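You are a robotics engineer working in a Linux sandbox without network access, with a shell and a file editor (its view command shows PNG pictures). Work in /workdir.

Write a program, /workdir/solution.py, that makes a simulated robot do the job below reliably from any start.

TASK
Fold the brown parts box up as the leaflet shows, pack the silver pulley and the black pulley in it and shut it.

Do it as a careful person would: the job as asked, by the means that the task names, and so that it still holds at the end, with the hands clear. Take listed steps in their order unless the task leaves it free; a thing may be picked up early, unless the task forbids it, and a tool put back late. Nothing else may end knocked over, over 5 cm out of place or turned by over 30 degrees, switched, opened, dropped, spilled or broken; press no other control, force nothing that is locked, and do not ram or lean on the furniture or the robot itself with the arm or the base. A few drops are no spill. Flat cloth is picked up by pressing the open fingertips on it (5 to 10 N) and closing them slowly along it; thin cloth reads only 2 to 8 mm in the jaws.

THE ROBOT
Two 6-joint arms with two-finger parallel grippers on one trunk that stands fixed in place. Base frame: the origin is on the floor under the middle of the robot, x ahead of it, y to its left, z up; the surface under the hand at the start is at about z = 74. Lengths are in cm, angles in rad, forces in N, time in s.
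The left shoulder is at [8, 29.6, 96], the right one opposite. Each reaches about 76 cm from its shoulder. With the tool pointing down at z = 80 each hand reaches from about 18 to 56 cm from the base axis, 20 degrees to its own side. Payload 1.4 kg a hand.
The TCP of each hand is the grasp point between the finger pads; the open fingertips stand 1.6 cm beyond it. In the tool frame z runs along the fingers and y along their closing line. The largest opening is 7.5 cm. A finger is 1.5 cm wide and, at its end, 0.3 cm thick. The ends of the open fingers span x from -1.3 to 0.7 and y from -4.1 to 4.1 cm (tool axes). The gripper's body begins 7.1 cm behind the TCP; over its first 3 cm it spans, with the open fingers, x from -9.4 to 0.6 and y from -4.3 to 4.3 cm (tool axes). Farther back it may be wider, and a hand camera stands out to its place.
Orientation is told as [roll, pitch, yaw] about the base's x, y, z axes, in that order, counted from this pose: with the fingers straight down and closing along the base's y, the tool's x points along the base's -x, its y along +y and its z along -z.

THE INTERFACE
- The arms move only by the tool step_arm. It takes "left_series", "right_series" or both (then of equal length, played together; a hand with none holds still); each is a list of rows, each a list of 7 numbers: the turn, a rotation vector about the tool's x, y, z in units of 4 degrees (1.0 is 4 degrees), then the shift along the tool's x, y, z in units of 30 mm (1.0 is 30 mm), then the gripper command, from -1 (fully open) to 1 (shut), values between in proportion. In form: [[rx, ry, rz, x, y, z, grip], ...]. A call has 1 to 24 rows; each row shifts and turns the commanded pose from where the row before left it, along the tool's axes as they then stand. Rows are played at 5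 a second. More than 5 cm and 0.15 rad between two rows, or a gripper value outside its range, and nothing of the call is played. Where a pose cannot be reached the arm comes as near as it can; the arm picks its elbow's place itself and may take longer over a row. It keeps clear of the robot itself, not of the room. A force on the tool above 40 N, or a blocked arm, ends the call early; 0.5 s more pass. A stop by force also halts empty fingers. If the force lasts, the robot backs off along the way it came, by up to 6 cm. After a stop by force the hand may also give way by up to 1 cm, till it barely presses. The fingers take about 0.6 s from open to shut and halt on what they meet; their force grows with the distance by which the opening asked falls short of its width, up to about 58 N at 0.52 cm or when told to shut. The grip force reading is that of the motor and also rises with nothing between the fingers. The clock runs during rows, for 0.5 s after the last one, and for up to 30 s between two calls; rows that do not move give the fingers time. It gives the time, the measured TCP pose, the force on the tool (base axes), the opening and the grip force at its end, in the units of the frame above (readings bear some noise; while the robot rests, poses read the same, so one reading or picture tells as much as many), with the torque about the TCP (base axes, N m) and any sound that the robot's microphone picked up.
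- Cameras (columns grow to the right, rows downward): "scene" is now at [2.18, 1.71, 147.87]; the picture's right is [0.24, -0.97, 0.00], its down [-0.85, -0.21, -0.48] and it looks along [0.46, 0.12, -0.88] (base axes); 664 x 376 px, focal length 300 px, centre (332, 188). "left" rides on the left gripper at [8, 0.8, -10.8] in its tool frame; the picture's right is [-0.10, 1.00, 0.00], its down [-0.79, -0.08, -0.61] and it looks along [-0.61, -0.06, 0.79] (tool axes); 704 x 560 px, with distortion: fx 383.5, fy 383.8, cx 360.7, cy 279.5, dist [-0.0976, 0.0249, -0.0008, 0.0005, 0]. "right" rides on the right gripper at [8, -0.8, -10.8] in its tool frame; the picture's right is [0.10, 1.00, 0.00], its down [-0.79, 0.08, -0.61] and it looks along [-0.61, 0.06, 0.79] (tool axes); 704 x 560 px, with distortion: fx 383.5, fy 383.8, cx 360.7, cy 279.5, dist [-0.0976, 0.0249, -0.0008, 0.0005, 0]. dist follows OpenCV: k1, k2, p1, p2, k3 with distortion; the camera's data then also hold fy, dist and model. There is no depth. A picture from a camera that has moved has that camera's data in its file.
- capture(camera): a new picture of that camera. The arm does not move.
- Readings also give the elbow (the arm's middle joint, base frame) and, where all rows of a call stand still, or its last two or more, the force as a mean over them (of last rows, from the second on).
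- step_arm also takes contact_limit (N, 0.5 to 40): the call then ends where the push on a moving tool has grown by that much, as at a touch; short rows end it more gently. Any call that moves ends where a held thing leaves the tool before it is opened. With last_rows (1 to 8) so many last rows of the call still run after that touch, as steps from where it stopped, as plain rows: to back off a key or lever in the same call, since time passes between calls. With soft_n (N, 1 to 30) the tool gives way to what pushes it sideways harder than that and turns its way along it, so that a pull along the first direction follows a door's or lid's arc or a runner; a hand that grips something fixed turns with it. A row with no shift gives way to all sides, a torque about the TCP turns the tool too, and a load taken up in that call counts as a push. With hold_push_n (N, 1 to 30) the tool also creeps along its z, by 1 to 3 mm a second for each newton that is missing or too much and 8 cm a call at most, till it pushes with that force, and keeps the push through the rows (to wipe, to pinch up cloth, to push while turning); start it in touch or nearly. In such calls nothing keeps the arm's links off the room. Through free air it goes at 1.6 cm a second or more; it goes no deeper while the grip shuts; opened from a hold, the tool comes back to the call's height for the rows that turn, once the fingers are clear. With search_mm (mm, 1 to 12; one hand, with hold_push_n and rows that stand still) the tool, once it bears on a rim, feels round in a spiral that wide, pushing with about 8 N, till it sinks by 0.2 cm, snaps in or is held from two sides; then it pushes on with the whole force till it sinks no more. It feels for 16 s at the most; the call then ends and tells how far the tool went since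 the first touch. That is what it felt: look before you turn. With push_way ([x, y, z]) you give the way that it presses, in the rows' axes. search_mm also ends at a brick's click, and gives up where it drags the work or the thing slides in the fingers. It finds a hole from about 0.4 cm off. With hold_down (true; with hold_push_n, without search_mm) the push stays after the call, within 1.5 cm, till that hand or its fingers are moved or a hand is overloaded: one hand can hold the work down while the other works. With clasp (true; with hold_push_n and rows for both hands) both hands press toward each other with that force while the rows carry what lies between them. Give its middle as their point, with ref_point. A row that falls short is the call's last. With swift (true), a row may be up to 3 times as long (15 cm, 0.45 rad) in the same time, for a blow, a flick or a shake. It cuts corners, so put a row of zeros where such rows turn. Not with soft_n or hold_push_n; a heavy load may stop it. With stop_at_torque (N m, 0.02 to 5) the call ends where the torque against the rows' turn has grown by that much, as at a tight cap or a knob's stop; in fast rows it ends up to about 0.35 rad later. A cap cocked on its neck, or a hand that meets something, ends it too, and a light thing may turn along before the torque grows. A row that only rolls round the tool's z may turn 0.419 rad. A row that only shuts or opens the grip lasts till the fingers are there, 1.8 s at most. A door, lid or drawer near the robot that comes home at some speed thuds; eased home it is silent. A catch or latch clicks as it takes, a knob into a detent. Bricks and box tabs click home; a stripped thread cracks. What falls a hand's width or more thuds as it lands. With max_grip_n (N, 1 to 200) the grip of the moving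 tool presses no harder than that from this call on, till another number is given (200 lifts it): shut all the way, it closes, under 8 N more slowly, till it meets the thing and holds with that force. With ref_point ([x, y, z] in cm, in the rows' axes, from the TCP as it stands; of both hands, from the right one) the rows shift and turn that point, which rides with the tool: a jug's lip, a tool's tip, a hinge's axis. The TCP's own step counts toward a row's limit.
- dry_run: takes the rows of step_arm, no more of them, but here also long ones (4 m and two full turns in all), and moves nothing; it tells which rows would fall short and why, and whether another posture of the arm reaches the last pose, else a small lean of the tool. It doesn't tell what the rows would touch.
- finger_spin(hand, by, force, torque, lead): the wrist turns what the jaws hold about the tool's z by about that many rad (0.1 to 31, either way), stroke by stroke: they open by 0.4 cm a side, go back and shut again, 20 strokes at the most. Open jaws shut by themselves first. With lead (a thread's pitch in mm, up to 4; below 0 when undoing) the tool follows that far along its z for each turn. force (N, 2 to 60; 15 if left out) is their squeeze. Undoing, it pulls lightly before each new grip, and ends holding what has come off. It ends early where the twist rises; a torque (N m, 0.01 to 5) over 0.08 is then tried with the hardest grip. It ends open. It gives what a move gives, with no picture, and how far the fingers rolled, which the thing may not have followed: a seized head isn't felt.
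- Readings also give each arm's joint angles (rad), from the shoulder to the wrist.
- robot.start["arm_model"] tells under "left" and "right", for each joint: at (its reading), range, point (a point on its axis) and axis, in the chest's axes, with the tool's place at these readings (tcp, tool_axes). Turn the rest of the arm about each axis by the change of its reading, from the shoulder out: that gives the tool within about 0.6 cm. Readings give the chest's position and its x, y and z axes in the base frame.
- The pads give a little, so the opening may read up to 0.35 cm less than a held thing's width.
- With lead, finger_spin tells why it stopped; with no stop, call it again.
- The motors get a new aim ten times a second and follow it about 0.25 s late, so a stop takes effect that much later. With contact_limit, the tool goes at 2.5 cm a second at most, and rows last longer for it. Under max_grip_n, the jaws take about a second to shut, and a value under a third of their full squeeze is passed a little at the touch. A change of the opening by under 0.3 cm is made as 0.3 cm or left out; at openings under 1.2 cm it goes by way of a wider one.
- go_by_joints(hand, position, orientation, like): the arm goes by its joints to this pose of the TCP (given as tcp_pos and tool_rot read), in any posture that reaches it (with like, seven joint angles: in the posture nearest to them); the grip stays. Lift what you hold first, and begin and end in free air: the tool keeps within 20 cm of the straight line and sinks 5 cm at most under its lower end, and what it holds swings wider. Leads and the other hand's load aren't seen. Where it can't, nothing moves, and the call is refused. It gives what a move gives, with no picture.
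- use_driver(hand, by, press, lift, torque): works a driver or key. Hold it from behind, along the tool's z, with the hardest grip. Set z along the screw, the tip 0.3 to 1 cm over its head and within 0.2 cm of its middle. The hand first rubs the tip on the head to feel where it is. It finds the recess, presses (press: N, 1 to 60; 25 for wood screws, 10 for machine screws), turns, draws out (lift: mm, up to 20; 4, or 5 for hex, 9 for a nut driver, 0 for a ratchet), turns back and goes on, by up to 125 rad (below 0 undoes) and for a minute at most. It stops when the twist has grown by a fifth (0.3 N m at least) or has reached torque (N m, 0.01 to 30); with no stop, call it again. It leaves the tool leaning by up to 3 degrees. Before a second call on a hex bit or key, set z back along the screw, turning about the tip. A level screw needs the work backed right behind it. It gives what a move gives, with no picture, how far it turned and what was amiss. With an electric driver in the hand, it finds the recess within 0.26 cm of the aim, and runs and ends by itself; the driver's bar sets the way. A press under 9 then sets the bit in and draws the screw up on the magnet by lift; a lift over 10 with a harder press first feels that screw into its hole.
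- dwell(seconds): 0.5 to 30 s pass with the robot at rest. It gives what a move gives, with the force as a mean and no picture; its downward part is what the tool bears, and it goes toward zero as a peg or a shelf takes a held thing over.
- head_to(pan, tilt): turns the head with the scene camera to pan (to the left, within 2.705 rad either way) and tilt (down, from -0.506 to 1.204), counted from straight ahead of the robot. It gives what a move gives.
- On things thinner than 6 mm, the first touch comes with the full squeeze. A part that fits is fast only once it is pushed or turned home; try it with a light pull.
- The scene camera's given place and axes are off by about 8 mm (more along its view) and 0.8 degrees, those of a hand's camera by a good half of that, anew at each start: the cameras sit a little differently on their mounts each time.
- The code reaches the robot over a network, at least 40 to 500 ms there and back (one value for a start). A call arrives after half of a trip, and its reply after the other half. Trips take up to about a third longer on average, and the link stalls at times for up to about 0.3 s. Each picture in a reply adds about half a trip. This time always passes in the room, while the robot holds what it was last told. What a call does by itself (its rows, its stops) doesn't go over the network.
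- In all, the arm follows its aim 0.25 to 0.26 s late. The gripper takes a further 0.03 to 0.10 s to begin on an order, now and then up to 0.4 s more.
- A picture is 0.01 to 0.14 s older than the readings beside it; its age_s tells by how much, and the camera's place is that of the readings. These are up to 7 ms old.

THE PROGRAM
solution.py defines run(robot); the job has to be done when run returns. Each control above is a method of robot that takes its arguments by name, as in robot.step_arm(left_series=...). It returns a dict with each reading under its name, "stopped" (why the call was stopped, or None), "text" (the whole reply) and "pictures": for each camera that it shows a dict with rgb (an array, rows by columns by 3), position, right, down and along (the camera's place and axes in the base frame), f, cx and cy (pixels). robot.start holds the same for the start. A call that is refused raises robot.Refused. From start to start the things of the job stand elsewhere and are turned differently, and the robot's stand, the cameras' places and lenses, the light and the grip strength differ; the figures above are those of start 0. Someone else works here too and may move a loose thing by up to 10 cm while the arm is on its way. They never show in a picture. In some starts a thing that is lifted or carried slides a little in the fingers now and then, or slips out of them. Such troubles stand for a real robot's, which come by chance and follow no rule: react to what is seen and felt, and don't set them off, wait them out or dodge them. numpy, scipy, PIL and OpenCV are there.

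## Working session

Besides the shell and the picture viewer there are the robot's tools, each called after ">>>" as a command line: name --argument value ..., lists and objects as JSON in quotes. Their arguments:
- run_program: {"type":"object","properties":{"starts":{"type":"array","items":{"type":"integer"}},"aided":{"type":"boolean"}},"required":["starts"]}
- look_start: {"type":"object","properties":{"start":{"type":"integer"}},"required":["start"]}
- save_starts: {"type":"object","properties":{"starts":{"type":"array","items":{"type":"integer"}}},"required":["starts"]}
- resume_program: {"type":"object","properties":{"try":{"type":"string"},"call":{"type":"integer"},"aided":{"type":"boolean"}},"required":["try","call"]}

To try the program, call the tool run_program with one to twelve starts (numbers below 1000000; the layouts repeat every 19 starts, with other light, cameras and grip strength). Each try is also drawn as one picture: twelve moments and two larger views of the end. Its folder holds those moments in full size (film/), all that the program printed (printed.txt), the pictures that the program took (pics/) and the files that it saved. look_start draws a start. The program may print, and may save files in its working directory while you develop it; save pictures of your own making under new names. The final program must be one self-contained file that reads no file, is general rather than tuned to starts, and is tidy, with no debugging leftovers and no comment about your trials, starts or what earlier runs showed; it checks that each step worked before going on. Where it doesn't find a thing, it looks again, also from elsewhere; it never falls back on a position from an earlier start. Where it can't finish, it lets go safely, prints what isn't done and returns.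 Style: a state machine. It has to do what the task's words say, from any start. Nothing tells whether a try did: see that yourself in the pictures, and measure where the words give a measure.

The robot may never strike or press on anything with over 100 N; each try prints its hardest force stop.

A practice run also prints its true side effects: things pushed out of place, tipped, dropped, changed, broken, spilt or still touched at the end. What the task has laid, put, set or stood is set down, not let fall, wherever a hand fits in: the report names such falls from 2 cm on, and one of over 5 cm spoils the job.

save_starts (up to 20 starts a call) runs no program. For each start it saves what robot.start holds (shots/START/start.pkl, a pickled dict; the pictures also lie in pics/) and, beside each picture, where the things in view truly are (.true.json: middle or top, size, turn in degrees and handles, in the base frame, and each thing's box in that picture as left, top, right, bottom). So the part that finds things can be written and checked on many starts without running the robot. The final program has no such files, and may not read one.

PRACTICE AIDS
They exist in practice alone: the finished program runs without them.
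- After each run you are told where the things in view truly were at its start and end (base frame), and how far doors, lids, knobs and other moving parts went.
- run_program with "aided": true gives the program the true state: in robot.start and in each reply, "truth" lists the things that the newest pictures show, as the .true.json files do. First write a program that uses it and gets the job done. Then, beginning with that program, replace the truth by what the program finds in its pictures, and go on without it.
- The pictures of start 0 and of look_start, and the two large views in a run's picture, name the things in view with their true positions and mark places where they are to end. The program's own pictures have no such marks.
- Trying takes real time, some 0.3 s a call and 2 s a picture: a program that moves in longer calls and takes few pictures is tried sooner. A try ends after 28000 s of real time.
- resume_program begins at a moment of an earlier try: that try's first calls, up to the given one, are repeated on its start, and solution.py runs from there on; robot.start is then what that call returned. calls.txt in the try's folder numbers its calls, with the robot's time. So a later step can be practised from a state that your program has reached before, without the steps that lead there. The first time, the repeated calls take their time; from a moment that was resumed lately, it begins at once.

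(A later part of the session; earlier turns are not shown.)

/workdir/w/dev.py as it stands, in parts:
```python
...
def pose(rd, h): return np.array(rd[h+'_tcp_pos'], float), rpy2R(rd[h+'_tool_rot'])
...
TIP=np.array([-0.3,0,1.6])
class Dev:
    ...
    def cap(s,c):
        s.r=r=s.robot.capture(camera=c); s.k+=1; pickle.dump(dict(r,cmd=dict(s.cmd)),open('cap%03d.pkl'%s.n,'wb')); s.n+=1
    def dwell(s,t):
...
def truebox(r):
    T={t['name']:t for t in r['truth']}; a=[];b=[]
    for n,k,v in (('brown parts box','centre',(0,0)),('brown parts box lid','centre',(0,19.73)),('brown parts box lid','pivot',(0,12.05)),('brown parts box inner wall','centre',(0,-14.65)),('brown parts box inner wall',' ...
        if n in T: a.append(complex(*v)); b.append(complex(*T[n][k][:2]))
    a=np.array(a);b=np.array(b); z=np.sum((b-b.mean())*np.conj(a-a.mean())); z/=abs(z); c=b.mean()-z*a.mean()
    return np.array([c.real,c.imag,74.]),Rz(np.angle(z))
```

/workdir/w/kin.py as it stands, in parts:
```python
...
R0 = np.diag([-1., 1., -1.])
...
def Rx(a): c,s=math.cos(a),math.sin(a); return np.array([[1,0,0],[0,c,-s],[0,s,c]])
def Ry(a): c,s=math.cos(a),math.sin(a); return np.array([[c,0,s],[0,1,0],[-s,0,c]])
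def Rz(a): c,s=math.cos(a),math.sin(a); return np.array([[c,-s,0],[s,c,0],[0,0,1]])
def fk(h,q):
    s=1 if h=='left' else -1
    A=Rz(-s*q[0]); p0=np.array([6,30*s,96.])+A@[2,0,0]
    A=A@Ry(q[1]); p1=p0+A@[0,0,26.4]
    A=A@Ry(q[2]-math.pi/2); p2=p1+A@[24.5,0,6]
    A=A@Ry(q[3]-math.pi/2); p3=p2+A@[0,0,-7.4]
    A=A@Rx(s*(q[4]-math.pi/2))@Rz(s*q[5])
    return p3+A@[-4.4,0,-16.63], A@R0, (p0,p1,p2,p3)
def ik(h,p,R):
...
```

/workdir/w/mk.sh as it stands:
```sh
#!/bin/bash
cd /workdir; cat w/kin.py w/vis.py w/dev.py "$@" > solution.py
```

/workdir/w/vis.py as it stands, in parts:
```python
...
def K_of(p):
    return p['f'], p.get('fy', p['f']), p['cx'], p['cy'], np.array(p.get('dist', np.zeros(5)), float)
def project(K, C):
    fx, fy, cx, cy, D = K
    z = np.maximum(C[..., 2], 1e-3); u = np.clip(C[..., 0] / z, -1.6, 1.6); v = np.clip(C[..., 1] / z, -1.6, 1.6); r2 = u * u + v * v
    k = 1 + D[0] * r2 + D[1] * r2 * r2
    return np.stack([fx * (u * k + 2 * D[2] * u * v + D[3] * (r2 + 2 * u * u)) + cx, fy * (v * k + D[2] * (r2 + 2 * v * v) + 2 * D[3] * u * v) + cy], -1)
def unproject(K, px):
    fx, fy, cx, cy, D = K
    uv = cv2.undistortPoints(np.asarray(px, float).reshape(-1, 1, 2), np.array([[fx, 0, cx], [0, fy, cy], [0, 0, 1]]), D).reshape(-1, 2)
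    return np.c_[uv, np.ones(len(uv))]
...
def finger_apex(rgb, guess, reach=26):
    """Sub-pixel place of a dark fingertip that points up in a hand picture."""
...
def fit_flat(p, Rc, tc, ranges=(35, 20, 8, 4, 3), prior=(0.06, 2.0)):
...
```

>>> run_program --starts '[6]' --aided true

```text
start 6: the program ran to its end; ended at 189 s after 173 calls; force stops 0; side effects: none; picture: runs/009_start6/film.png
truly, at the start (base frame, cm): brown parts box middle [34.8, 3.3, 74.1], turned -19.0 degrees; silver pulley middle [51.8, -10.0, 75.3], turned 134.0 degrees; brown parts box inside top [34.9, 3.5, 74.3], turned -19.0 degrees; black pulley middle [29.3, -18.9, 75.3], turned 109.0 degrees; brown parts box left back ear middle [27.6, 16.4, 74.1], turned to 0.0 degrees (shut 90.0, open 0.0); brown parts box back wall middle [38.1, 12.9, 74.1], turned to -0.0 degrees (shut 90.0, open 0.0); brown parts box left side middle [24.3, 6.9, 74.1], turned to 0.0 degrees (shut 90.0, open 0.0); brown parts box left lid wing middle [31.7, 25.5, 74.1], turned to 0.0 degrees (shut 90.0, open 0.0); brown parts box lid middle [41.2, 22.0, 74.1], turned to 0.0 degrees (shut 90.0, open 0.0); brown parts box inner wall middle [30.1, -10.5, 74.1], turned to 0.0 degrees (shut 90.0, open 0.0); brown parts box right back ear middle [48.6, 9.3, 74.1], turned to 0.0 degrees (shut 90.0, open 0.0); brown parts box left front ear middle [21.0, -2.8, 74.1], turned to 0.0 degrees (shut 90.0, open 0.0); brown parts box wall top middle [30.8, -8.4, 74.1], turned to 0.0 degrees (shut 90.0, open 0.0); brown parts box front wall middle [31.6, -6.3, 74.1], turned to -0.0 degrees (shut 90.0, open 0.0); brown parts box right side middle [45.3, -0.3, 74.1], turned to 0.0 degrees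 (shut 90.0, open 0.0); brown parts box right lid wing middle [50.9, 19.0, 74.1], turned to 0.0 degrees (shut 90.0, open 0.0)
truly, at the end (base frame, cm): brown parts box middle [36.8, 4.2, 74.2], turned -19.0 degrees; silver pulley middle [51.8, -10.0, 75.3], turned 134.0 degrees; brown parts box inside top [36.9, 4.4, 74.3], turned -19.0 degrees; black pulley middle [29.3, -18.9, 75.3], turned 109.0 degrees; brown parts box inner wall middle [32.1, -9.6, 74.2], turned to 0.0 degrees (shut 90.0, open 0.0); brown parts box wall top middle [32.8, -7.5, 74.2], turned to 0.2 degrees (shut 90.0, open 0.0); brown parts box front wall middle [33.6, -5.3, 74.2], turned to -0.0 degrees (shut 90.0, open 0.0); brown parts box lid flap middle [46.2, 31.6, 74.1], turned to 0.0 degrees (shut 90.0, open 0.0); brown parts box left lid wing middle [33.7, 26.4, 74.2], turned to 0.0 degrees (shut 90.0, open 0.0); brown parts box left front ear middle [23.0, -1.9, 74.2], turned to 0.0 degrees (shut 90.0, open 0.0); brown parts box lid middle [43.2, 22.9, 74.1], turned to 0.0 degrees (shut 90.0, open 0.0); brown parts box right front ear middle [44.0, -9.0, 74.2], turned to 0.0 degrees (shut 90.0, open 0.0); brown parts box right lid wing middle [52.9, 19.9, 74.2], turned to 0.0 degrees (shut 90.0, open 0.0); brown parts box left back ear middle [29.6, 17.3, 74.2], turned to 0.0 degrees (shut 90.0, open 0.0); brown parts box back wall middle [40.1, 13.8, 74.2], turned to 0.0 degrees (shut 90.0, open 0.0); brown parts box left side middle [26.3, 7.8, 74.2], turned to 0.0 degrees (shut 90.0, open 0.0)
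truly, parts that move: brown parts box left back ear turns from 90 (shut) to 0 (open) degrees: 0 at the start, 0 to 0 on the way, 0 at the end; brown parts box back wall turns from 90 (shut) to 0 (open) degrees: -0 at the start, -0 to -0 on the way, 0 at the end; brown parts box left side turns from 90 (shut) to 0 (open) degrees: 0 at the start, 0 to 0 on the way, 0 at the end; brown parts box left lid wing turns from 90 (shut) to 0 (open) degrees: 0 at the start, 0 to 0 on the way, 0 at the end; brown parts box lid turns from 90 (shut) to 0 (open) degrees: 0 at the start, 0 to 0 on the way, 0 at the end; brown parts box inner wall turns from 90 (shut) to 0 (open) degrees: 0 at the start, 0 to 0 on the way, 0 at the end; brown parts box right back ear turns from 90 (shut) to 0 (open) degrees: 0 at the start, 0 to 0 on the way, 0 at the end; brown parts box left front ear turns from 90 (shut) to 0 (open) degrees: 0 at the start, 0 to 0 on the way, 0 at the end
r  cmd [-3.  -9.  -0.8] tip [-3.01 -8.93  0.3 ] F [-0.53 -0.61  5.1 ] w 0.0  box=(36.8, 4.2, 74.2, -19.0, 0)
148 161s r  cmd [-3. -9.  3.] tip [-3.18 -9.3   2.8 ] F [ 0.1 -0.6 -2.6] w 0.0  box=(36.8, 4.2, 74.2, -19.0, 0)
149 162s r  cmd [-3. -9.  3.] tip [-3.27 -9.12  3.16] F [-1.53 -4.76  1.6 ] w 0.0  box=(36.8, 4.2, 74.2, -19.0, 0)
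150 164s r  cmd [-3.  -9.   1.5] tip [-3.04 -9.03  1.83] F [ 1.32  1.09 -0.7 ] w 0.0  box=(36.8, 4.2, 74.2, -19.0, 0)
152 166s r  cmd [-3.  -9.  -0.8] tip [-3.03 -8.93  0.25] F [ 0.07 -0.51  3.8 ] w 0.0  box=(36.8, 4.2, 74.2, -19.0, 0)
154 168s r  cmd [-3. -9.  3.] tip [-3.08 -9.17  2.81] F [-0.79  0.15 -0.5 ] w 0.0  box=(36.8, 4.2, 74.2, -19.0, 0)
155 169s r  cmd [-3. -9.  3.] tip [-3.1  -9.02  3.13] F [-2.49 -4.45  2.6 ] w 0.0  box=(36.8, 4.2, 74.2, -19.0, 0)
156 170s r  cmd [-3.  -9.   1.5] tip [-3.08 -8.99  1.87] F [-1.46 -2.2   0.5 ] w 0.0  box=(36.8, 4.2, 74.2, -19.0, 0)
158 172s r  cmd [-3.  -9.  -0.8] tip [-2.99 -8.89  0.19] F [-0.06 -0.44  3.4 ] w 0.0  box=(36.8, 4.2, 74.2, -19.0, 0)
160 174s r  cmd [-3. -9.  3.] tip [-3.12 -9.14  2.7 ] F [-0.34 -0.54 -1.  ] w 0.0  box=(36.8, 4.2, 74.2, -19.0, 0)
161 176s r  cmd [-3. -9.  3.] tip [-3.16 -9.01  2.98] F [ 1.53  2.01 -1.2 ] w 0.0  box=(36.8, 4.2, 74.2, -19.0, 0)
162 177s r  cmd [-3.  -9.   1.5] tip [-3.05 -9.04  1.64] F [-2.61 -1.95  2.1 ] w 0.0  box=(36.8, 4.2, 74.2, -19.0, 0)
164 179s r  cmd [-3.  -9.  -0.8] tip [-3.17 -9.01  0.9 ] F [-0.05 -4.78 12.6 ] w 0.0  box=(36.8, 4.2, 74.2, -19.0, 0)
166 181s r  cmd [-3. -9.  3.] tip [-3.24 -9.17  2.87] F [-2.1  -1.57  0.3 ] w 0.0  box=(36.8, 4.2, 74.2, -19.0, 0)
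167 184s r  cmd [-3. -9.  3.] tip [-3.02 -9.07  3.04] F [ 0.65 -1.89  0.4 ] w 0.0  box=(36.8, 4.2, 74.2, -19.0, 0)
   NOTE right hand out of reach, approached as far as the arm can: row 1 (row 1: the arm would meet the robot's body; short by 0.5 cm and 0.0 rad)
168 184s r  cmd [-3.  -9.   1.5] tip [-3.04 -9.06  3.05] F [-0.08 -1.93  0.  ] w 0.0  box=(36.8, 4.2, 74.2, -19.0, 0)
   NOTE right hand out of reach, approached as far as the arm can: row 1 (row 1: the arm would meet the robot's body; short by 0.4 cm and 0.0 rad)
170 186s r  cmd [-3.  -9.  -0.8] tip [-3.04 -9.06  3.05] F [-0.02 -1.17  0.7 ] w 0.0  box=(36.8, 4.2, 74.2, -19.0, 0)
172 187s r  cmd [-3. -9.  3.] tip [-3.01 -9.31  6.38] F [-0.67  0.72 -1.2 ] w 0.0  box=(36.8, 4.2, 74.2, -19.0, 0)
173 189s r  cmd [  0. -20.  15.] tip [  0.35 -20.28  18.2 ] F [-0.32  0.63 -2.1 ] w 0.0  box=(36.8, 4.2, 74.2, -19.0, 0)
```

```bash
cd /workdir; grep -n "NOTE" runs/009_start6/printed.txt | cut -c1-170 | head; awk '/box=/{b=$0; sub(/.*box=/,"",b); if(b!=p) print substr($0,1,60), b; p=b}' runs/009_start6/printed.txt; cat > w/ana1.py <<'EOF'
for f in ('kin','vis','dev'): exec(open(f'/workdir/w/{f}.py').read())
import glob,sys
run=sys.argv[1]; D=[]
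for f in sorted(glob.glob(run+'/cap*.pkl')):
    r=pickle.load(open(f,'rb')); h=list(r['pictures'])[0]; p=r['pictures'][h]
    if h=='scene': continue
    try: bp,bR=truebox(r)
    except Exception: continue
    Rw=np.array([p['right'],p['down'],p['along']]); Rc=Rw@bR; tc=Rw@(bp-p['position'])
    prev=[x for x in D if x['h']==h and x['n']>80]
    if prev:
        x=prev[-1]; Rt=Rw.T@x['dR']; pt=p['position']+Rw.T@x['dp']; Rc=Rt.T@bR; tc=Rt.T@(bp-pt)
    Rc,tc,n,e,cov=fit_flat(p,Rc,tc)
    Rt=bR@Rc.T; pt=bp-Rt@tc
    K=K_of(p); t,R=pose(r,h); Rct=R.T@Rw.T; tct=R.T@(p['position']-t); w=r[h+'_width']
    A=[finger_apex(p['rgb'],project(K,Rct.T@(np.array([0.6,sg*(w/2+.1),1.35])-tct))) for sg in ((-1,1) if w>2 else (0,))]
    D.append(dict(h=h,n=n,e=e,cov=cov,Rt=Rt,pt=pt,dR=Rw@Rt,dp=Rw@(pt-p['position']),Rw=Rw,pw=p['position'],t=t,R=R,q=np.delete(r[h+'_joint angles'],2),qc=ik(h,*r['cmd'][h])[0],F=r[h+'_ft_force'],M=r[h+'_moment'],A=A,w=w,K=K,f=f))
    if len(sys.argv)>2: print(f[-7:-4],h[0],n,'%.2f'%e,'dp',pt-p['position'],'rot',np.degrees(Rot.from_matrix(Rt@Rw).as_rotvec()),'sd',np.sqrt(np.diag(cov))[[0,1,2]].max()*57*.3//.01/100,A)
pickle.dump(D,open(run+'/ana.pkl','wb'))
EOF
python3 w/ana1.py runs/009_start6 v | cut -c1-150 | awk 'NR<3 || NR%3==0'
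```

```text
102:   NOTE right hand out of reach, approached as far as the arm can: row 1 (row 1: the arm would meet the robot's body; short by 0.5 cm and 0.0 rad)
104:   NOTE right hand out of reach, approached as far as the arm can: row 1 (row 1: the arm would meet the robot's body; short by 0.4 cm and 0.0 rad)
1 2s r  cmd [  0. -40.  22.] tip [ -0.16 -39.86  22.04] F [2 (34.8, 3.3, 74.1, -19.0, 0)
42 45s l  cmd [ 2.   7.  -0.8] tip [2.48 6.74 0.8 ] F [-4.25 (35.1, 3.0, 74.1, -19.0, 0)
44 47s l  cmd [2. 7. 3.] tip [1.76 6.9  2.68] F [ 0.44  0.26 (35.1, 3.0, 74.2, -19.0, 0)
48 52s l  cmd [ 2.   7.  -0.8] tip [2.07 6.99 0.57] F [-2.67 (35.1, 3.0, 74.1, -19.0, 0)
50 54s l  cmd [2. 7. 3.] tip [1.8  7.03 2.73] F [-0.8   1.42 (35.1, 3.0, 74.2, -19.0, 0)
54 58s l  cmd [ 2.   7.  -0.8] tip [2.19 6.94 0.35] F [-2.15 (35.1, 3.0, 74.1, -19.0, 0)
56 60s l  cmd [2. 7. 3.] tip [1.77 7.06 2.72] F [ 0.35 -0.41 (35.1, 3.0, 74.2, -19.0, 0)
60 64s l  cmd [ 2.   7.  -0.8] tip [2.15 6.99 0.22] F [ 0.07 (35.1, 3.0, 74.1, -19.0, 0)
62 66s l  cmd [2. 7. 3.] tip [1.67 7.13 2.63] F [ 1.42 -0.14 (35.1, 3.0, 74.2, -19.0, 0)
66 71s l  cmd [ 2.   7.  -0.8] tip [2.1  6.98 0.27] F [-1.42 (35.1, 3.0, 74.1, -19.0, 0)
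68 72s l  cmd [2. 7. 3.] tip [1.75 7.17 2.49] F [-0.95  0.62 (35.1, 3.0, 74.2, -19.0, 0)
72 77s l  cmd [ 2.   7.  -0.8] tip [2.07 6.97 0.43] F [-2.09 (35.1, 3.0, 74.1, -19.0, 0)
74 79s l  cmd [2. 7. 3.] tip [1.78 7.16 2.62] F [-0.54  0.03 (35.1, 3.0, 74.2, -19.0, 0)
78 84s l  cmd [ 2.   7.  -0.8] tip [2.63 6.96 0.33] F [-1.59 (35.6, 2.9, 74.1, -19.0, 0)
80 86s l  cmd [2. 7. 3.] tip [1.72 7.21 2.62] F [-0.4  -0.98 (35.6, 2.9, 74.2, -19.0, 0)
84 92s l  cmd [ 2.   7.  -0.8] tip [2.19 6.91 0.71] F [-2.82 (35.6, 2.9, 74.1, -19.0, 0)
86 93s l  cmd [2. 7. 3.] tip [1.75 6.98 2.56] F [-0.26  0.44 (35.6, 2.9, 74.2, -19.0, 0)
128 140s r  cmd [-3.  -9.  -0.8] tip [-2.21 -7.08  1.54] F [ (37.0, 4.4, 74.2, -19.0, 0)
130 142s r  cmd [-3. -9.  3.] tip [-3.   -9.12  2.92] F [ 0. (36.8, 4.2, 74.2, -19.0, 0)Traceback (most recent call last):
  File "/workdir/w/ana1.py", line 15, in <module>
    K=K_of(p); t,R=pose(r,h); Rct=R.T@Rw.T; tct=R.T@(p['position']-t); w=r[h+'_width']
                   ~~~~^^^^^
  File "<string>", line 6, in pose
KeyError: 'left_tcp_pos'
```

```bash
cd /workdir; python3 - <<'EOF'
s=open('w/dev.py').read()
s=s.replace("s.r=r=s.robot.capture(camera=c); s.k+=1;","r=s.robot.capture(camera=c); s.r=r={**s.r,**r}; s.k+=1;")
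open('w/dev.py','w').write(s)
s=open('w/ana1.py').read()
s=s.replace("    if h=='scene': continue\n","""    if h=='scene': continue
    if h+'_tcp_pos' not in r:
        L=[x for c,x in pickle.load(open(run+'/log.pkl','rb')) if np.allclose(c[h][0],r['cmd'][h][0]) and np.allclose(c[h][1],r['cmd'][h][1])]
        r={**(L[0] if int(f[-7:-4])%34==0 else L[-1]),**r}
""")
open('w/ana1.py','w').write(s)
EOF
python3 w/ana1.py runs/009_start6 v | cut -c1-150 | awk 'NR<3 || NR%3==0'
```

```text
000 l 120 0.08 dp [-0.35 -0.13  0.4 ] rot [ 1.72 -1.44 -0.6 ] sd 0.08 [array([262.62, 242.12]), array([462.22, 223.38])]
001 l 142 0.07 dp [-0.38 -0.15  0.38] rot [ 1.73 -1.48 -0.61] sd 0.06 [array([360.79, 232.38])]
002 l 142 0.06 dp [-0.26  0.04  0.44] rot [ 1.94 -1.46 -1.01] sd 0.11 [array([360.88, 232.25])]
005 l 107 0.08 dp [-0.25  0.09  0.27] rot [ 1.85 -1.26 -0.83] sd 0.24 [array([360.85, 232.38])]
008 l 175 0.10 dp [-0.51 -0.31  0.35] rot [ 1.   -2.12 -0.8 ] sd 0.06 [array([360.66, 232.38])]
011 l 176 0.08 dp [-0.52 -0.13  0.91] rot [ 1.26 -1.89 -0.42] sd 0.13 [array([360.63, 232.38])]
014 l 139 0.08 dp [-0.24  0.16  0.94] rot [ 1.32 -1.94 -0.22] sd 0.05 [array([360.62, 232.38])]
017 l 144 0.07 dp [-0.29 -0.08  0.92] rot [ 1.24 -1.93 -0.46] sd 0.08 [array([360.7 , 232.12])]
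020 l 137 0.11 dp [-0.26  0.32  0.79] rot [ 1.81 -1.61 -0.21] sd 0.02 [array([360.73, 232.38])]
023 l 118 0.10 dp [-0.2   0.24  0.9 ] rot [ 1.66 -1.66 -0.37] sd 0.02 [None]
026 l 154 0.11 dp [-0.15 -0.18  0.86] rot [ 1.32 -1.83 -0.87] sd 0.03 [array([360.93, 232.12])]
029 l 74 0.11 dp [-0.13 -0.26  0.79] rot [ 1.19 -1.9  -0.99] sd 0.05 [array([360.82, 232.12])]
032 l 147 0.08 dp [0.22 0.18 0.72] rot [ 1.62 -2.   -1.11] sd 0.03 [array([360.83, 232.38])]
035 r 158 0.10 dp [-0.08  0.28  0.23] rot [-3.48  0.52  0.13] sd 0.07 [array([356.25, 238.94])]
038 r 115 0.12 dp [-0.07  0.25  0.08] rot [-3.24  0.17  0.35] sd 0.06 [array([356.2 , 239.12])]
041 r 275 0.09 dp [-0.43 -0.28  0.69] rot [-3.22  1.26 -0.22] sd 0.01 [array([356.16, 238.88])]
044 r 128 0.14 dp [ 0.07 -0.08  0.99] rot [-2.74 -0.37  0.53] sd 0.1 [array([356.27, 238.88])]
047 r 216 0.10 dp [ 0.26 -0.22  1.2 ] rot [-2.92  0.15  0.73] sd 0.04 [array([356.08, 239.12])]
050 r 218 0.08 dp [ 0.12 -0.25  1.01] rot [-2.89 -0.14  0.21] sd 0.04 [array([356.28, 238.88])]
053 r 255 0.11 dp [-0.26 -0.83 -0.05] rot [-2.86  0.23 -0.77] sd 0.01 [array([356.61, 238.62])]
056 r 230 0.10 dp [-0.23 -0.55  0.66] rot [-3.28  0.02  0.08] sd 0.01 [array([356.42, 238.88])]
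059 r 207 0.12 dp [-0.12 -0.39  0.93] rot [-3.34 -0.11  0.43] sd 0.02 [None]
062 r 210 0.11 dp [0.22 0.05 1.1 ] rot [-3.11 -0.28  1.15] sd 0.03 [array([356.19, 238.88])]
065 r 207 0.09 dp [-0.03 -0.86  0.8 ] rot [-3.28  0.85 -0.35] sd 0.01 [None]
```

```bash
cd /workdir; cat > w/ana2.py <<'EOF'
for f in ('kin','vis','dev'): exec(open(f'/workdir/w/{f}.py').read())
import sys
D=pickle.load(open(sys.argv[1]+'/ana.pkl','rb'))
def jac(h,q,pt=TIP):
    p0,R0_,_=fk(h,q); J=np.zeros((6,6))
    for i in range(6):
        dq=np.zeros(6); dq[i]=1e-5; p,R,_=fk(h,q+dq); J[:3,i]=((p+R@pt)-(p0+R0_@pt))/1e-5; J[3:,i]=Rot.from_matrix(R@R0_.T).as_rotvec()/1e-5
    return J
def grav(h,q):
    def U(q):
        p,R,(p0,p1,p2,p3)=fk(h,q); return 9.81e-2*(1.5*(p0+p1)[2]/2+1.0*(p1+p2)[2]/2+0.45*(p2+p3)[2]/2+0.4*p3[2]+0.65*(p+R@[-3.4,0,-10.5])[2])
    return np.array([-(U(q+1e-5*e)-U(q))/1e-5 for e in np.eye(6)])
for h in ('left','right'):
    E=[x for x in D if x['h']==h and x['n']>60]
    for x in E:
        x['q']=ik(h,x['t'],x['R'])[0]; x['g']=grav(h,x['q']); x['Rct']=x['R'].T@x['Rw'].T; x['tct']=x['R'].T@(x['pw']-x['t'])
        x['air']=(x['t']+x['R']@TIP)[2]>75.3
    Rct=Rot.from_matrix([x['Rct'] for x in E]).mean().as_matrix(); tct=np.array([8,0.8 if h=='left' else -0.8,-10.8])
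    x=E[0]; r=unproject(x['K'],x['A']); w=x['w']/2+.1; ra=r@Rct.T; l=np.linalg.lstsq(np.c_[-ra[0],ra[1]],[0,2*w,0],rcond=None)[0]; apex=(r[0]*l[0]+r[1]*l[1])/2
    AP=np.array([0.6,0,1.35])
    for mode in ('const','sag','sag+play'):
        def model(v,x):
            q=x['q']+v[:6]
            if mode!='const': q=q+v[9:15]*x['g']
            if mode=='sag+play': q=q+v[15:21]*np.tanh(x['g']/0.05)
            p,R,_=fk(h,q); Rc=R@Rot.from_rotvec(v[6:9]).as_matrix()@Rct
            return np.r_[(x['pt']+x['Rt']@apex-p-R@AP-v[21:24])/0.05,Rot.from_matrix(x['Rt']@Rc.T).as_rotvec()/0.003]
        f=lambda v:np.concatenate([model(v,x) for x in E if x['air']]+[v[:6]/0.03,v[6:9]/0.008,v[9:15]/0.03,v[15:21]/0.02,v[21:24]/0.1])
        r=least_squares(f,np.zeros(24)); v=r.x; res=np.array([model(v,x) for x in E if x['air']])
        print(h,mode,'rms mm',res[:,:3].std(0)*.5,'deg',res[:,3:].std(0)*.17,'\n  off',np.degrees(v[:6]),'cam',np.degrees(v[6:9]),'sag',np.degrees(v[9:15]),'play',np.degrees(v[15:21]),v[21:24])
    print('tip true-read',np.array([x['pt']+x['Rt']@apex-x['t']-x['R']@AP for x in E[:18]]).T)
    for x in E:
        if not x['air']:
            Rt=x['Rt']@(Rot.from_rotvec(v[6:9]).as_matrix()@Rct).T
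            print('contact: down in tool',-Rt[2],'apex height %.2f'%((x['pt']+x['Rt']@apex)[2]-74.3),'F',x['F'],'res mm',model(v,x)[:3]*.5,model(v,x)[3:]*.17)
    A=[];B=[]
    for x in E:
        J=jac(h,x['q'],np.zeros(3)); A.append(x['qc']-x['q']); B.append(-(J[:3].T@x['F']/100+J[3:].T@x['M']))
    A=np.array(A);B=np.array(B); print('K',(A*B).sum(0)/(A*A).sum(0),'dq air deg',np.degrees(A[[x['air'] for x in E]].std(0)),'tau air',B[[x['air'] for x in E]].std(0))
EOF
python3 w/ana2.py runs/009_start6
```

```text
left const rms mm [1.08 0.79 0.71] deg [0.17 0.18 0.19] 
  off [ 0.49 -0.35  0.77 -0.98  1.98 -0.23] cam [-0.16  0.32  0.09] sag [-0.  0.  0.  0.  0.  0.] play [-0. -0. -0. -0.  0.  0.] [-0.09 -0.08  0.04]
left sag rms mm [0.85 0.83 0.6 ] deg [0.12 0.13 0.19] 
  off [ 0.41 -0.38 -0.04 -0.78  1.95 -0.02] cam [-0.21  0.28  0.37] sag [ 0.    0.02  0.11  0.58 -0.18  0.32] play [ 0.  0. -0. -0. -0.  0.] [-0.15 -0.06  0.03]
left sag+play rms mm [0.87 0.81 0.6 ] deg [0.11 0.12 0.19] 
  off [ 0.4  -0.28 -0.   -0.77  1.94 -0.08] cam [-0.22  0.29  0.33] sag [-0.    0.02  0.1   0.43 -0.48  0.1 ] play [-0.   -0.12 -0.    0.05  0.05  0.03] [-0.15 -0.07  0.03]
tip true-read [[ 0.09  0.09 -0.11 -0.11  0.09 -0.06 -0.13 -0.01  0.19  0.13  0.14  0.18  0.05  0.35  0.25  0.06  0.5   0.19]
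 [ 0.18  0.12  0.1   0.06 -0.06  0.1   0.1   0.15 -0.11 -0.13  0.04  0.05  0.16  0.03  0.1   0.09 -0.23  0.15]
 [-0.03 -0.05 -0.26 -0.19  0.06 -0.34  0.18  0.14  0.04  0.07  0.16  0.4   0.16  0.06  0.14  0.27  0.23  0.25]]
contact: down in tool [ 0.57 -0.04  0.82] apex height 0.21 F [-3.6, 2.6, 10.4] res mm [0.42 1.5  1.04] [-0.04 -0.16  0.22]
contact: down in tool [ 0.33 -0.03  0.94] apex height 0.26 F [-2.2, 1.8, 7.9] res mm [0.81 1.55 0.51] [ 0.   -0.07  0.12]
contact: down in tool [ 0.17 -0.03  0.99] apex height 0.29 F [-2.0, 0.8, 5.5] res mm [0.67 1.49 0.85] [-0.09 -0.07  0.09]
contact: down in tool [-0.01 -0.03  1.  ] apex height 0.32 F [-0.1, -0.5, 3.4] res mm [0.05 1.27 0.63] [-0.05  0.14  0.08]
contact: down in tool [-0.18 -0.03  0.98] apex height 0.57 F [-1.3, 0.6, 2.6] res mm [-0.03  0.75  0.99] [0.02 0.09 0.21]
contact: down in tool [-0.35 -0.03  0.94] apex height 0.81 F [-1.8, 1.2, 3.5] res mm [0.57 0.82 0.63] [ 0.   -0.13  0.36]
contact: down in tool [ 0.26 -0.46  0.85] apex height 0.31 F [-1.2, 1.4, 5.3] res mm [-0.16  0.01 -0.02] [ 0.02 -0.14 -0.36]
contact: down in tool [0.24 0.38 0.89] apex height 0.30 F [-2.4, 1.7, 5.7] res mm [0.22 0.95 1.25] [ 0.12 -0.09  0.06]
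K [-2.52 39.6  60.    9.34  9.03 -1.68] dq air deg [0.17 0.46 0.47 0.34 0.33 0.27] tau air [0.31 0.38 0.91 0.64 0.11 0.08]
right const rms mm [0.78 0.89 0.54] deg [0.15 0.2  0.15] 
  off [ 0.44 -0.15  0.47  2.24  2.07  0.51] cam [ 0.07 -0.19 -0.29] sag [-0.  0. -0. -0.  0. -0.] play [ 0. -0.  0.  0. -0.  0.] [ 0.93  0.19 -0.14]
right sag rms mm [0.7  0.88 0.49] deg [0.14 0.14 0.15] 
  off [ 0.4   0.21 -0.11  2.28  2.02  0.34] cam [ 0.11 -0.23 -0.16] sag [-0.   -0.01  0.07  0.48  0.23  0.92] play [ 0. -0. -0.  0.  0. -0.] [ 0.87  0.15 -0.08]
right sag+play rms mm [0.63 0.82 0.47] deg [0.14 0.12 0.15] 
  off [ 0.33  0.17 -0.06  2.41  2.01  0.24] cam [ 0.12 -0.29 -0.13] sag [-0.   -0.01  0.04 -0.02 -0.29  0.04] play [-0.    0.08 -0.03  0.22  0.07  0.2 ] [ 0.83  0.17 -0.09]
tip true-read [[ 0.26  0.17  0.31  0.2   0.31 -0.07  0.27 -0.12  0.11  0.11  0.64  0.45  0.22  0.43  0.58  0.19  0.62  0.68]
 [-0.75 -0.83 -0.78 -0.78 -0.85 -0.56 -1.03 -0.59 -0.85 -0.79 -0.68 -0.5  -0.98 -0.65 -1.09 -0.97 -0.69 -1.1 ]
 [-0.17 -0.2  -0.12 -0.17 -0.03 -0.46 -0.34 -0.42 -0.58  0.03  0.39  0.37 -0.31  0.35  0.09 -0.57  0.37  0.19]]
contact: down in tool [0.31 0.04 0.95] apex height 0.25 F [-3.7, -2.4, 14.3] res mm [0.1  0.04 1.09] [ 0.09 -0.1   0.16]
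contact: down in tool [0.14 0.04 0.99] apex height 0.29 F [-1.8, -1.5, 8.3] res mm [0.15 0.31 0.8 ] [ 0.06 -0.11  0.15]
contact: down in tool [-0.04  0.05  1.  ] apex height 0.37 F [-0.7, -0.4, 5.1] res mm [-0.77 -0.79  0.98] [-0.27 -0.03  0.21]
contact: down in tool [-0.2   0.04  0.98] apex height 0.61 F [-0.1, -0.5, 3.8] res mm [ 0.32 -0.04  0.93] [-0.24 -0.11  0.16]
contact: down in tool [-0.37  0.04  0.93] apex height 0.85 F [-0.2, -0.4, 3.4] res mm [0.34 0.63 0.84] [-0.11 -0.24  0.17]
contact: down in tool [ 0.2  -0.4   0.89] apex height 0.28 F [-1.6, -4.5, 12.6] res mm [ 2.08 -1.61  1.18] [-0.1  -0.07 -0.1 ]
K [13.22 19.6  54.64  8.55  0.67  3.86] dq air deg [0.35 1.63 0.47 1.09 0.73 0.49] tau air [0.35 0.81 0.94 0.65 0.13 0.09]
```

```bash
cd /workdir; cat > w/ana3.py <<'EOF'
src=open('/workdir/w/ana2.py').read()
exec(src[:src.index("for h in ('left','right'):")])
def fk2(h,q,g):
    s=1 if h=='left' else -1
    A=Rot.from_rotvec([g[0],g[1],0]).as_matrix()@Rz(-s*q[0]); p0=np.array([6,30*s,96.])+A@(np.array([2,0,0])+g[2:5])
    A=A@Rot.from_rotvec([g[10],0,g[11]]).as_matrix()@Ry(q[1]); p1=p0+A@[0,0,26.4+g[5]]
    A=A@Ry(q[2]-math.pi/2); p2=p1+A@[24.5+g[6],0,6]
    A=A@Rot.from_rotvec([g[12],0,g[13]]).as_matrix()@Ry(q[3]-math.pi/2); p3=p2+A@[0,0,-7.4]
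    A=A@Rx(s*(q[4]-math.pi/2))@Rz(s*q[5])
    return p3+A@(np.array([-4.4,0,-16.63])+g[7:10]), A@R0
for h in ('left','right'):
    E=[x for x in D if x['h']==h and x['n']>60]
    for x in E:
        x['q']=ik(h,x['t'],x['R'])[0]; x['g']=grav(h,x['q']); x['Rct']=x['R'].T@x['Rw'].T
        x['air']=(x['t']+x['R']@TIP)[2]>75.3
        x['tau']=(x['qc']-x['q'])*[80,80,80,10,10,10]
    Rct=Rot.from_matrix([x['Rct'] for x in E]).mean().as_matrix()
    x=E[0]; r=unproject(x['K'],x['A']); w=x['w']/2+.1; ra=r@Rct.T; l=np.linalg.lstsq(np.c_[-ra[0],ra[1]],[0,2*w,0],rcond=None)[0]; apex=(r[0]*l[0]+r[1]*l[1])/2
    AP=np.array([0.6,0,1.35]); E=[x for x in E if np.abs(x['tau']).max()<8 and np.abs(x['qc']-x['q']).max()<0.06 or not x['air']]
    for mode,idx in (('base',[]),('tilt',[0,1]),('armframe',[2,3,4]),('links',[5,6]),('tool',[7,8,9]),('skew',[10,11,12,13]),('elastic',range(14,20)),('scale',range(20,26)),('sag',range(26,32)),('all',range(32))):
        idx=list(idx)
        def model(v,x):
            g=np.zeros(32); g[idx]=v[12:]
            q=x['q']+v[:6]+g[14:20]*x['tau']+g[20:26]*(x['q']-E[0]['q'])+g[26:32]*x['g']
            p,R=fk2(h,q,g); Rc=R@Rot.from_rotvec(v[6:9]).as_matrix()@Rct
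            return np.r_[(x['pt']+x['Rt']@apex-p-R@AP-v[9:12])/0.05,Rot.from_matrix(x['Rt']@Rc.T).as_rotvec()/0.003]
        f=lambda v:np.concatenate([model(v,x) for x in E]+[v[:6]/0.05,v[6:9]/0.01,v[9:12]/1,v[12:]/1])
        r=least_squares(f,np.zeros(12+len(idx))); v=r.x; res=np.array([model(v,x) for x in E])
        print(h,mode,'cost %.0f'%r.cost,'mm',res[:,:3].std(0)*.5,'deg',res[:,3:].std(0)*.17,'off',np.degrees(v[:6]),v[9:12],(v[12:]*100 if mode!='all' else ''))
    C=[x for x in E if not x['air']]
    for x in C[:5]:
        J=jac(h,x['q'],np.zeros(3)); print(x['tau'],-(J[:3].T@x['F']/100+J[3:].T@x['M']))
EOF
python3 w/ana3.py runs/009_start6
```

```text
left base cost 205 mm [1.01 0.83 0.7 ] deg [0.15 0.17 0.19] off [ 0.4  -0.37  0.79 -1.03  1.96 -0.27] [-0.12 -0.1   0.05] []
left tilt cost 154 mm [0.88 0.76 0.57] deg [0.14 0.16 0.14] off [ 0.49 -0.35  0.9  -1.09  1.58 -0.51] [-0.09 -0.11  0.1 ] [ 0.79 -0.63]
left armframe cost 202 mm [1.01 0.8  0.7 ] deg [0.15 0.17 0.19] off [ 0.42 -0.44  0.96 -1.1   1.95 -0.25] [-0.19 -0.04  0.04] [14.87  2.28  3.56]
left links cost 196 mm [0.94 0.87 0.68] deg [0.15 0.17 0.19] off [ 0.36 -0.38  0.78 -0.95  1.95 -0.24] [-0.15 -0.09 -0.1 ] [15.11 -4.27]
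left tool cost 165 mm [0.75 0.72 0.69] deg [0.16 0.18 0.18] off [ 0.4  -0.29  0.84 -1.15  1.86 -0.36] [-0.05 -0.16 -0.01] [-10.55  -1.1   15.84]
left skew cost 167 mm [0.89 0.72 0.72] deg [0.16 0.17 0.13] off [-1.17 -0.49  1.01 -1.11  1.38 -0.24] [-0.05 -0.14  0.07] [ 1.41 -2.8  -0.32 -0.22]
left elastic cost 176 mm [0.97 0.77 0.64] deg [0.14 0.16 0.16] off [ 0.4  -0.13  0.57 -1.    1.96 -0.14] [-0.16 -0.06  0.1 ] [-0.31 -0.1   0.06 -0.47  1.46  1.69]
left scale cost 166 mm [0.87 0.75 0.61] deg [0.15 0.13 0.2 ] off [ 0.36 -0.44  0.65 -0.9   1.93  0.05] [-0.14 -0.08 -0.06] [-0.01 -0.6  -0.88 -1.29 -0.22  0.3 ]
left sag cost 158 mm [0.81 0.85 0.61] deg [0.1  0.12 0.19] off [ 0.34  0.12 -0.24 -0.99  1.95  0.01] [-0.21 -0.05  0.18] [-0.   -0.02  0.26  0.87 -0.   -1.65]
left all cost 42 mm [0.36 0.48 0.24] deg [0.08 0.1  0.09] off [-0.02 -0.3  -0.33 -0.59  1.43 -0.27] [ 0.14 -0.42 -0.07] 
[-0.05  3.55  0.29 -0.24  0.1  -0.08] [ 0.13  2.84  0.42 -0.37  0.38 -0.14]
[ 0.2   3.15  0.04 -0.32  0.05  0.  ] [ 0.11  2.28  0.48 -0.48  0.02 -0.05]
[ 0.22  2.29  0.42 -0.26  0.07  0.04] [-0.17  1.56  0.2  -0.55  0.08 -0.06]
[ 0.23  2.05  0.15 -0.2   0.05  0.04] [-0.22  1.3   0.69 -0.05  0.04  0.02]
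[ 0.19  2.14 -0.06 -0.19  0.05  0.04] [-0.09  0.73 -0.04 -0.43  0.01 -0.03]
right base cost 166 mm [0.83 0.86 0.63] deg [0.14 0.19 0.16] off [ 0.65 -0.43  0.7   2.26  2.05  0.89] [ 1.12  0.13 -0.22] []
right tilt cost 147 mm [0.77 0.83 0.61] deg [0.13 0.19 0.14] off [ 0.62 -1.35  0.9   2.19  1.78  0.77] [ 1.14  0.2  -0.21] [-1.34  0.54]
right armframe cost 165 mm [0.83 0.84 0.63] deg [0.14 0.19 0.16] off [ 0.66 -0.45  0.74  2.25  2.04  0.95] [ 1.06  0.14 -0.11] [  4.89  -5.96 -10.78]
right links cost 146 mm [0.75 0.81 0.54] deg [0.15 0.18 0.16] off [ 0.7  -0.58  0.63  2.56  2.07  1.08] [ 1.1   0.06 -0.66] [ 30.11 -11.37]
right tool cost 143 mm [0.74 0.74 0.6 ] deg [0.14 0.19 0.16] off [ 0.58 -0.17  0.4   2.32  2.05  0.31] [ 1.08  0.14 -0.32] [-7.6   4.09 17.09]
right skew cost 156 mm [0.87 0.79 0.62] deg [0.14 0.19 0.13] off [-1.4  -0.43  0.71  2.27  1.78  0.94] [ 1.09  0.17 -0.21] [-0.14  3.68 -0.13 -0.36]
right elastic cost 125 mm [0.72 0.73 0.56] deg [0.13 0.17 0.12] off [ 0.71 -0.27  0.5   2.34  2.08  0.67] [ 1.08  0.08 -0.21] [-0.57 -0.07  0.11 -0.13 -1.01 -0.98]
right scale cost 119 mm [0.72 0.72 0.53] deg [0.11 0.16 0.14] off [ 0.69 -0.78  0.81  2.35  2.05  0.89] [ 1.14  0.16 -0.4 ] [-0.52 -0.03 -0.66 -1.13 -1.04  0.32]
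right sag cost 120 mm [0.75 0.77 0.5 ] deg [0.11 0.13 0.15] off [ 0.69 -1.09  0.51  2.48  2.06  0.81] [ 1.17  0.16 -0.33] [-0.    0.08  0.08  0.96  1.53  5.27]
right all cost 43 mm [0.42 0.46 0.29] deg [0.08 0.09 0.08] off [ 0.01 -1.73 -0.24  2.97  1.81  0.55] [ 0.9  -0.06 -0.19] 
[-0.02  4.44  0.49 -0.54  0.02  0.03] [-0.36  3.52  0.86 -0.62  0.14 -0.05]
[-0.04  2.96  0.75 -0.43 -0.    0.  ] [-0.11  2.09  0.39 -0.69  0.05 -0.01]
[-0.15  2.21  0.43 -0.3  -0.02 -0.02] [-0.11  1.48  0.45 -0.42 -0.02  0.01]
[-0.16  2.37 -0.38 -0.17 -0.01 -0.01] [ 0.1   1.15  0.31 -0.42 -0.06 -0.  ]
[-0.17  1.85  0.04 -0.19 -0.02 -0.01] [ 0.06  1.    0.17 -0.53  0.   -0.02]
```

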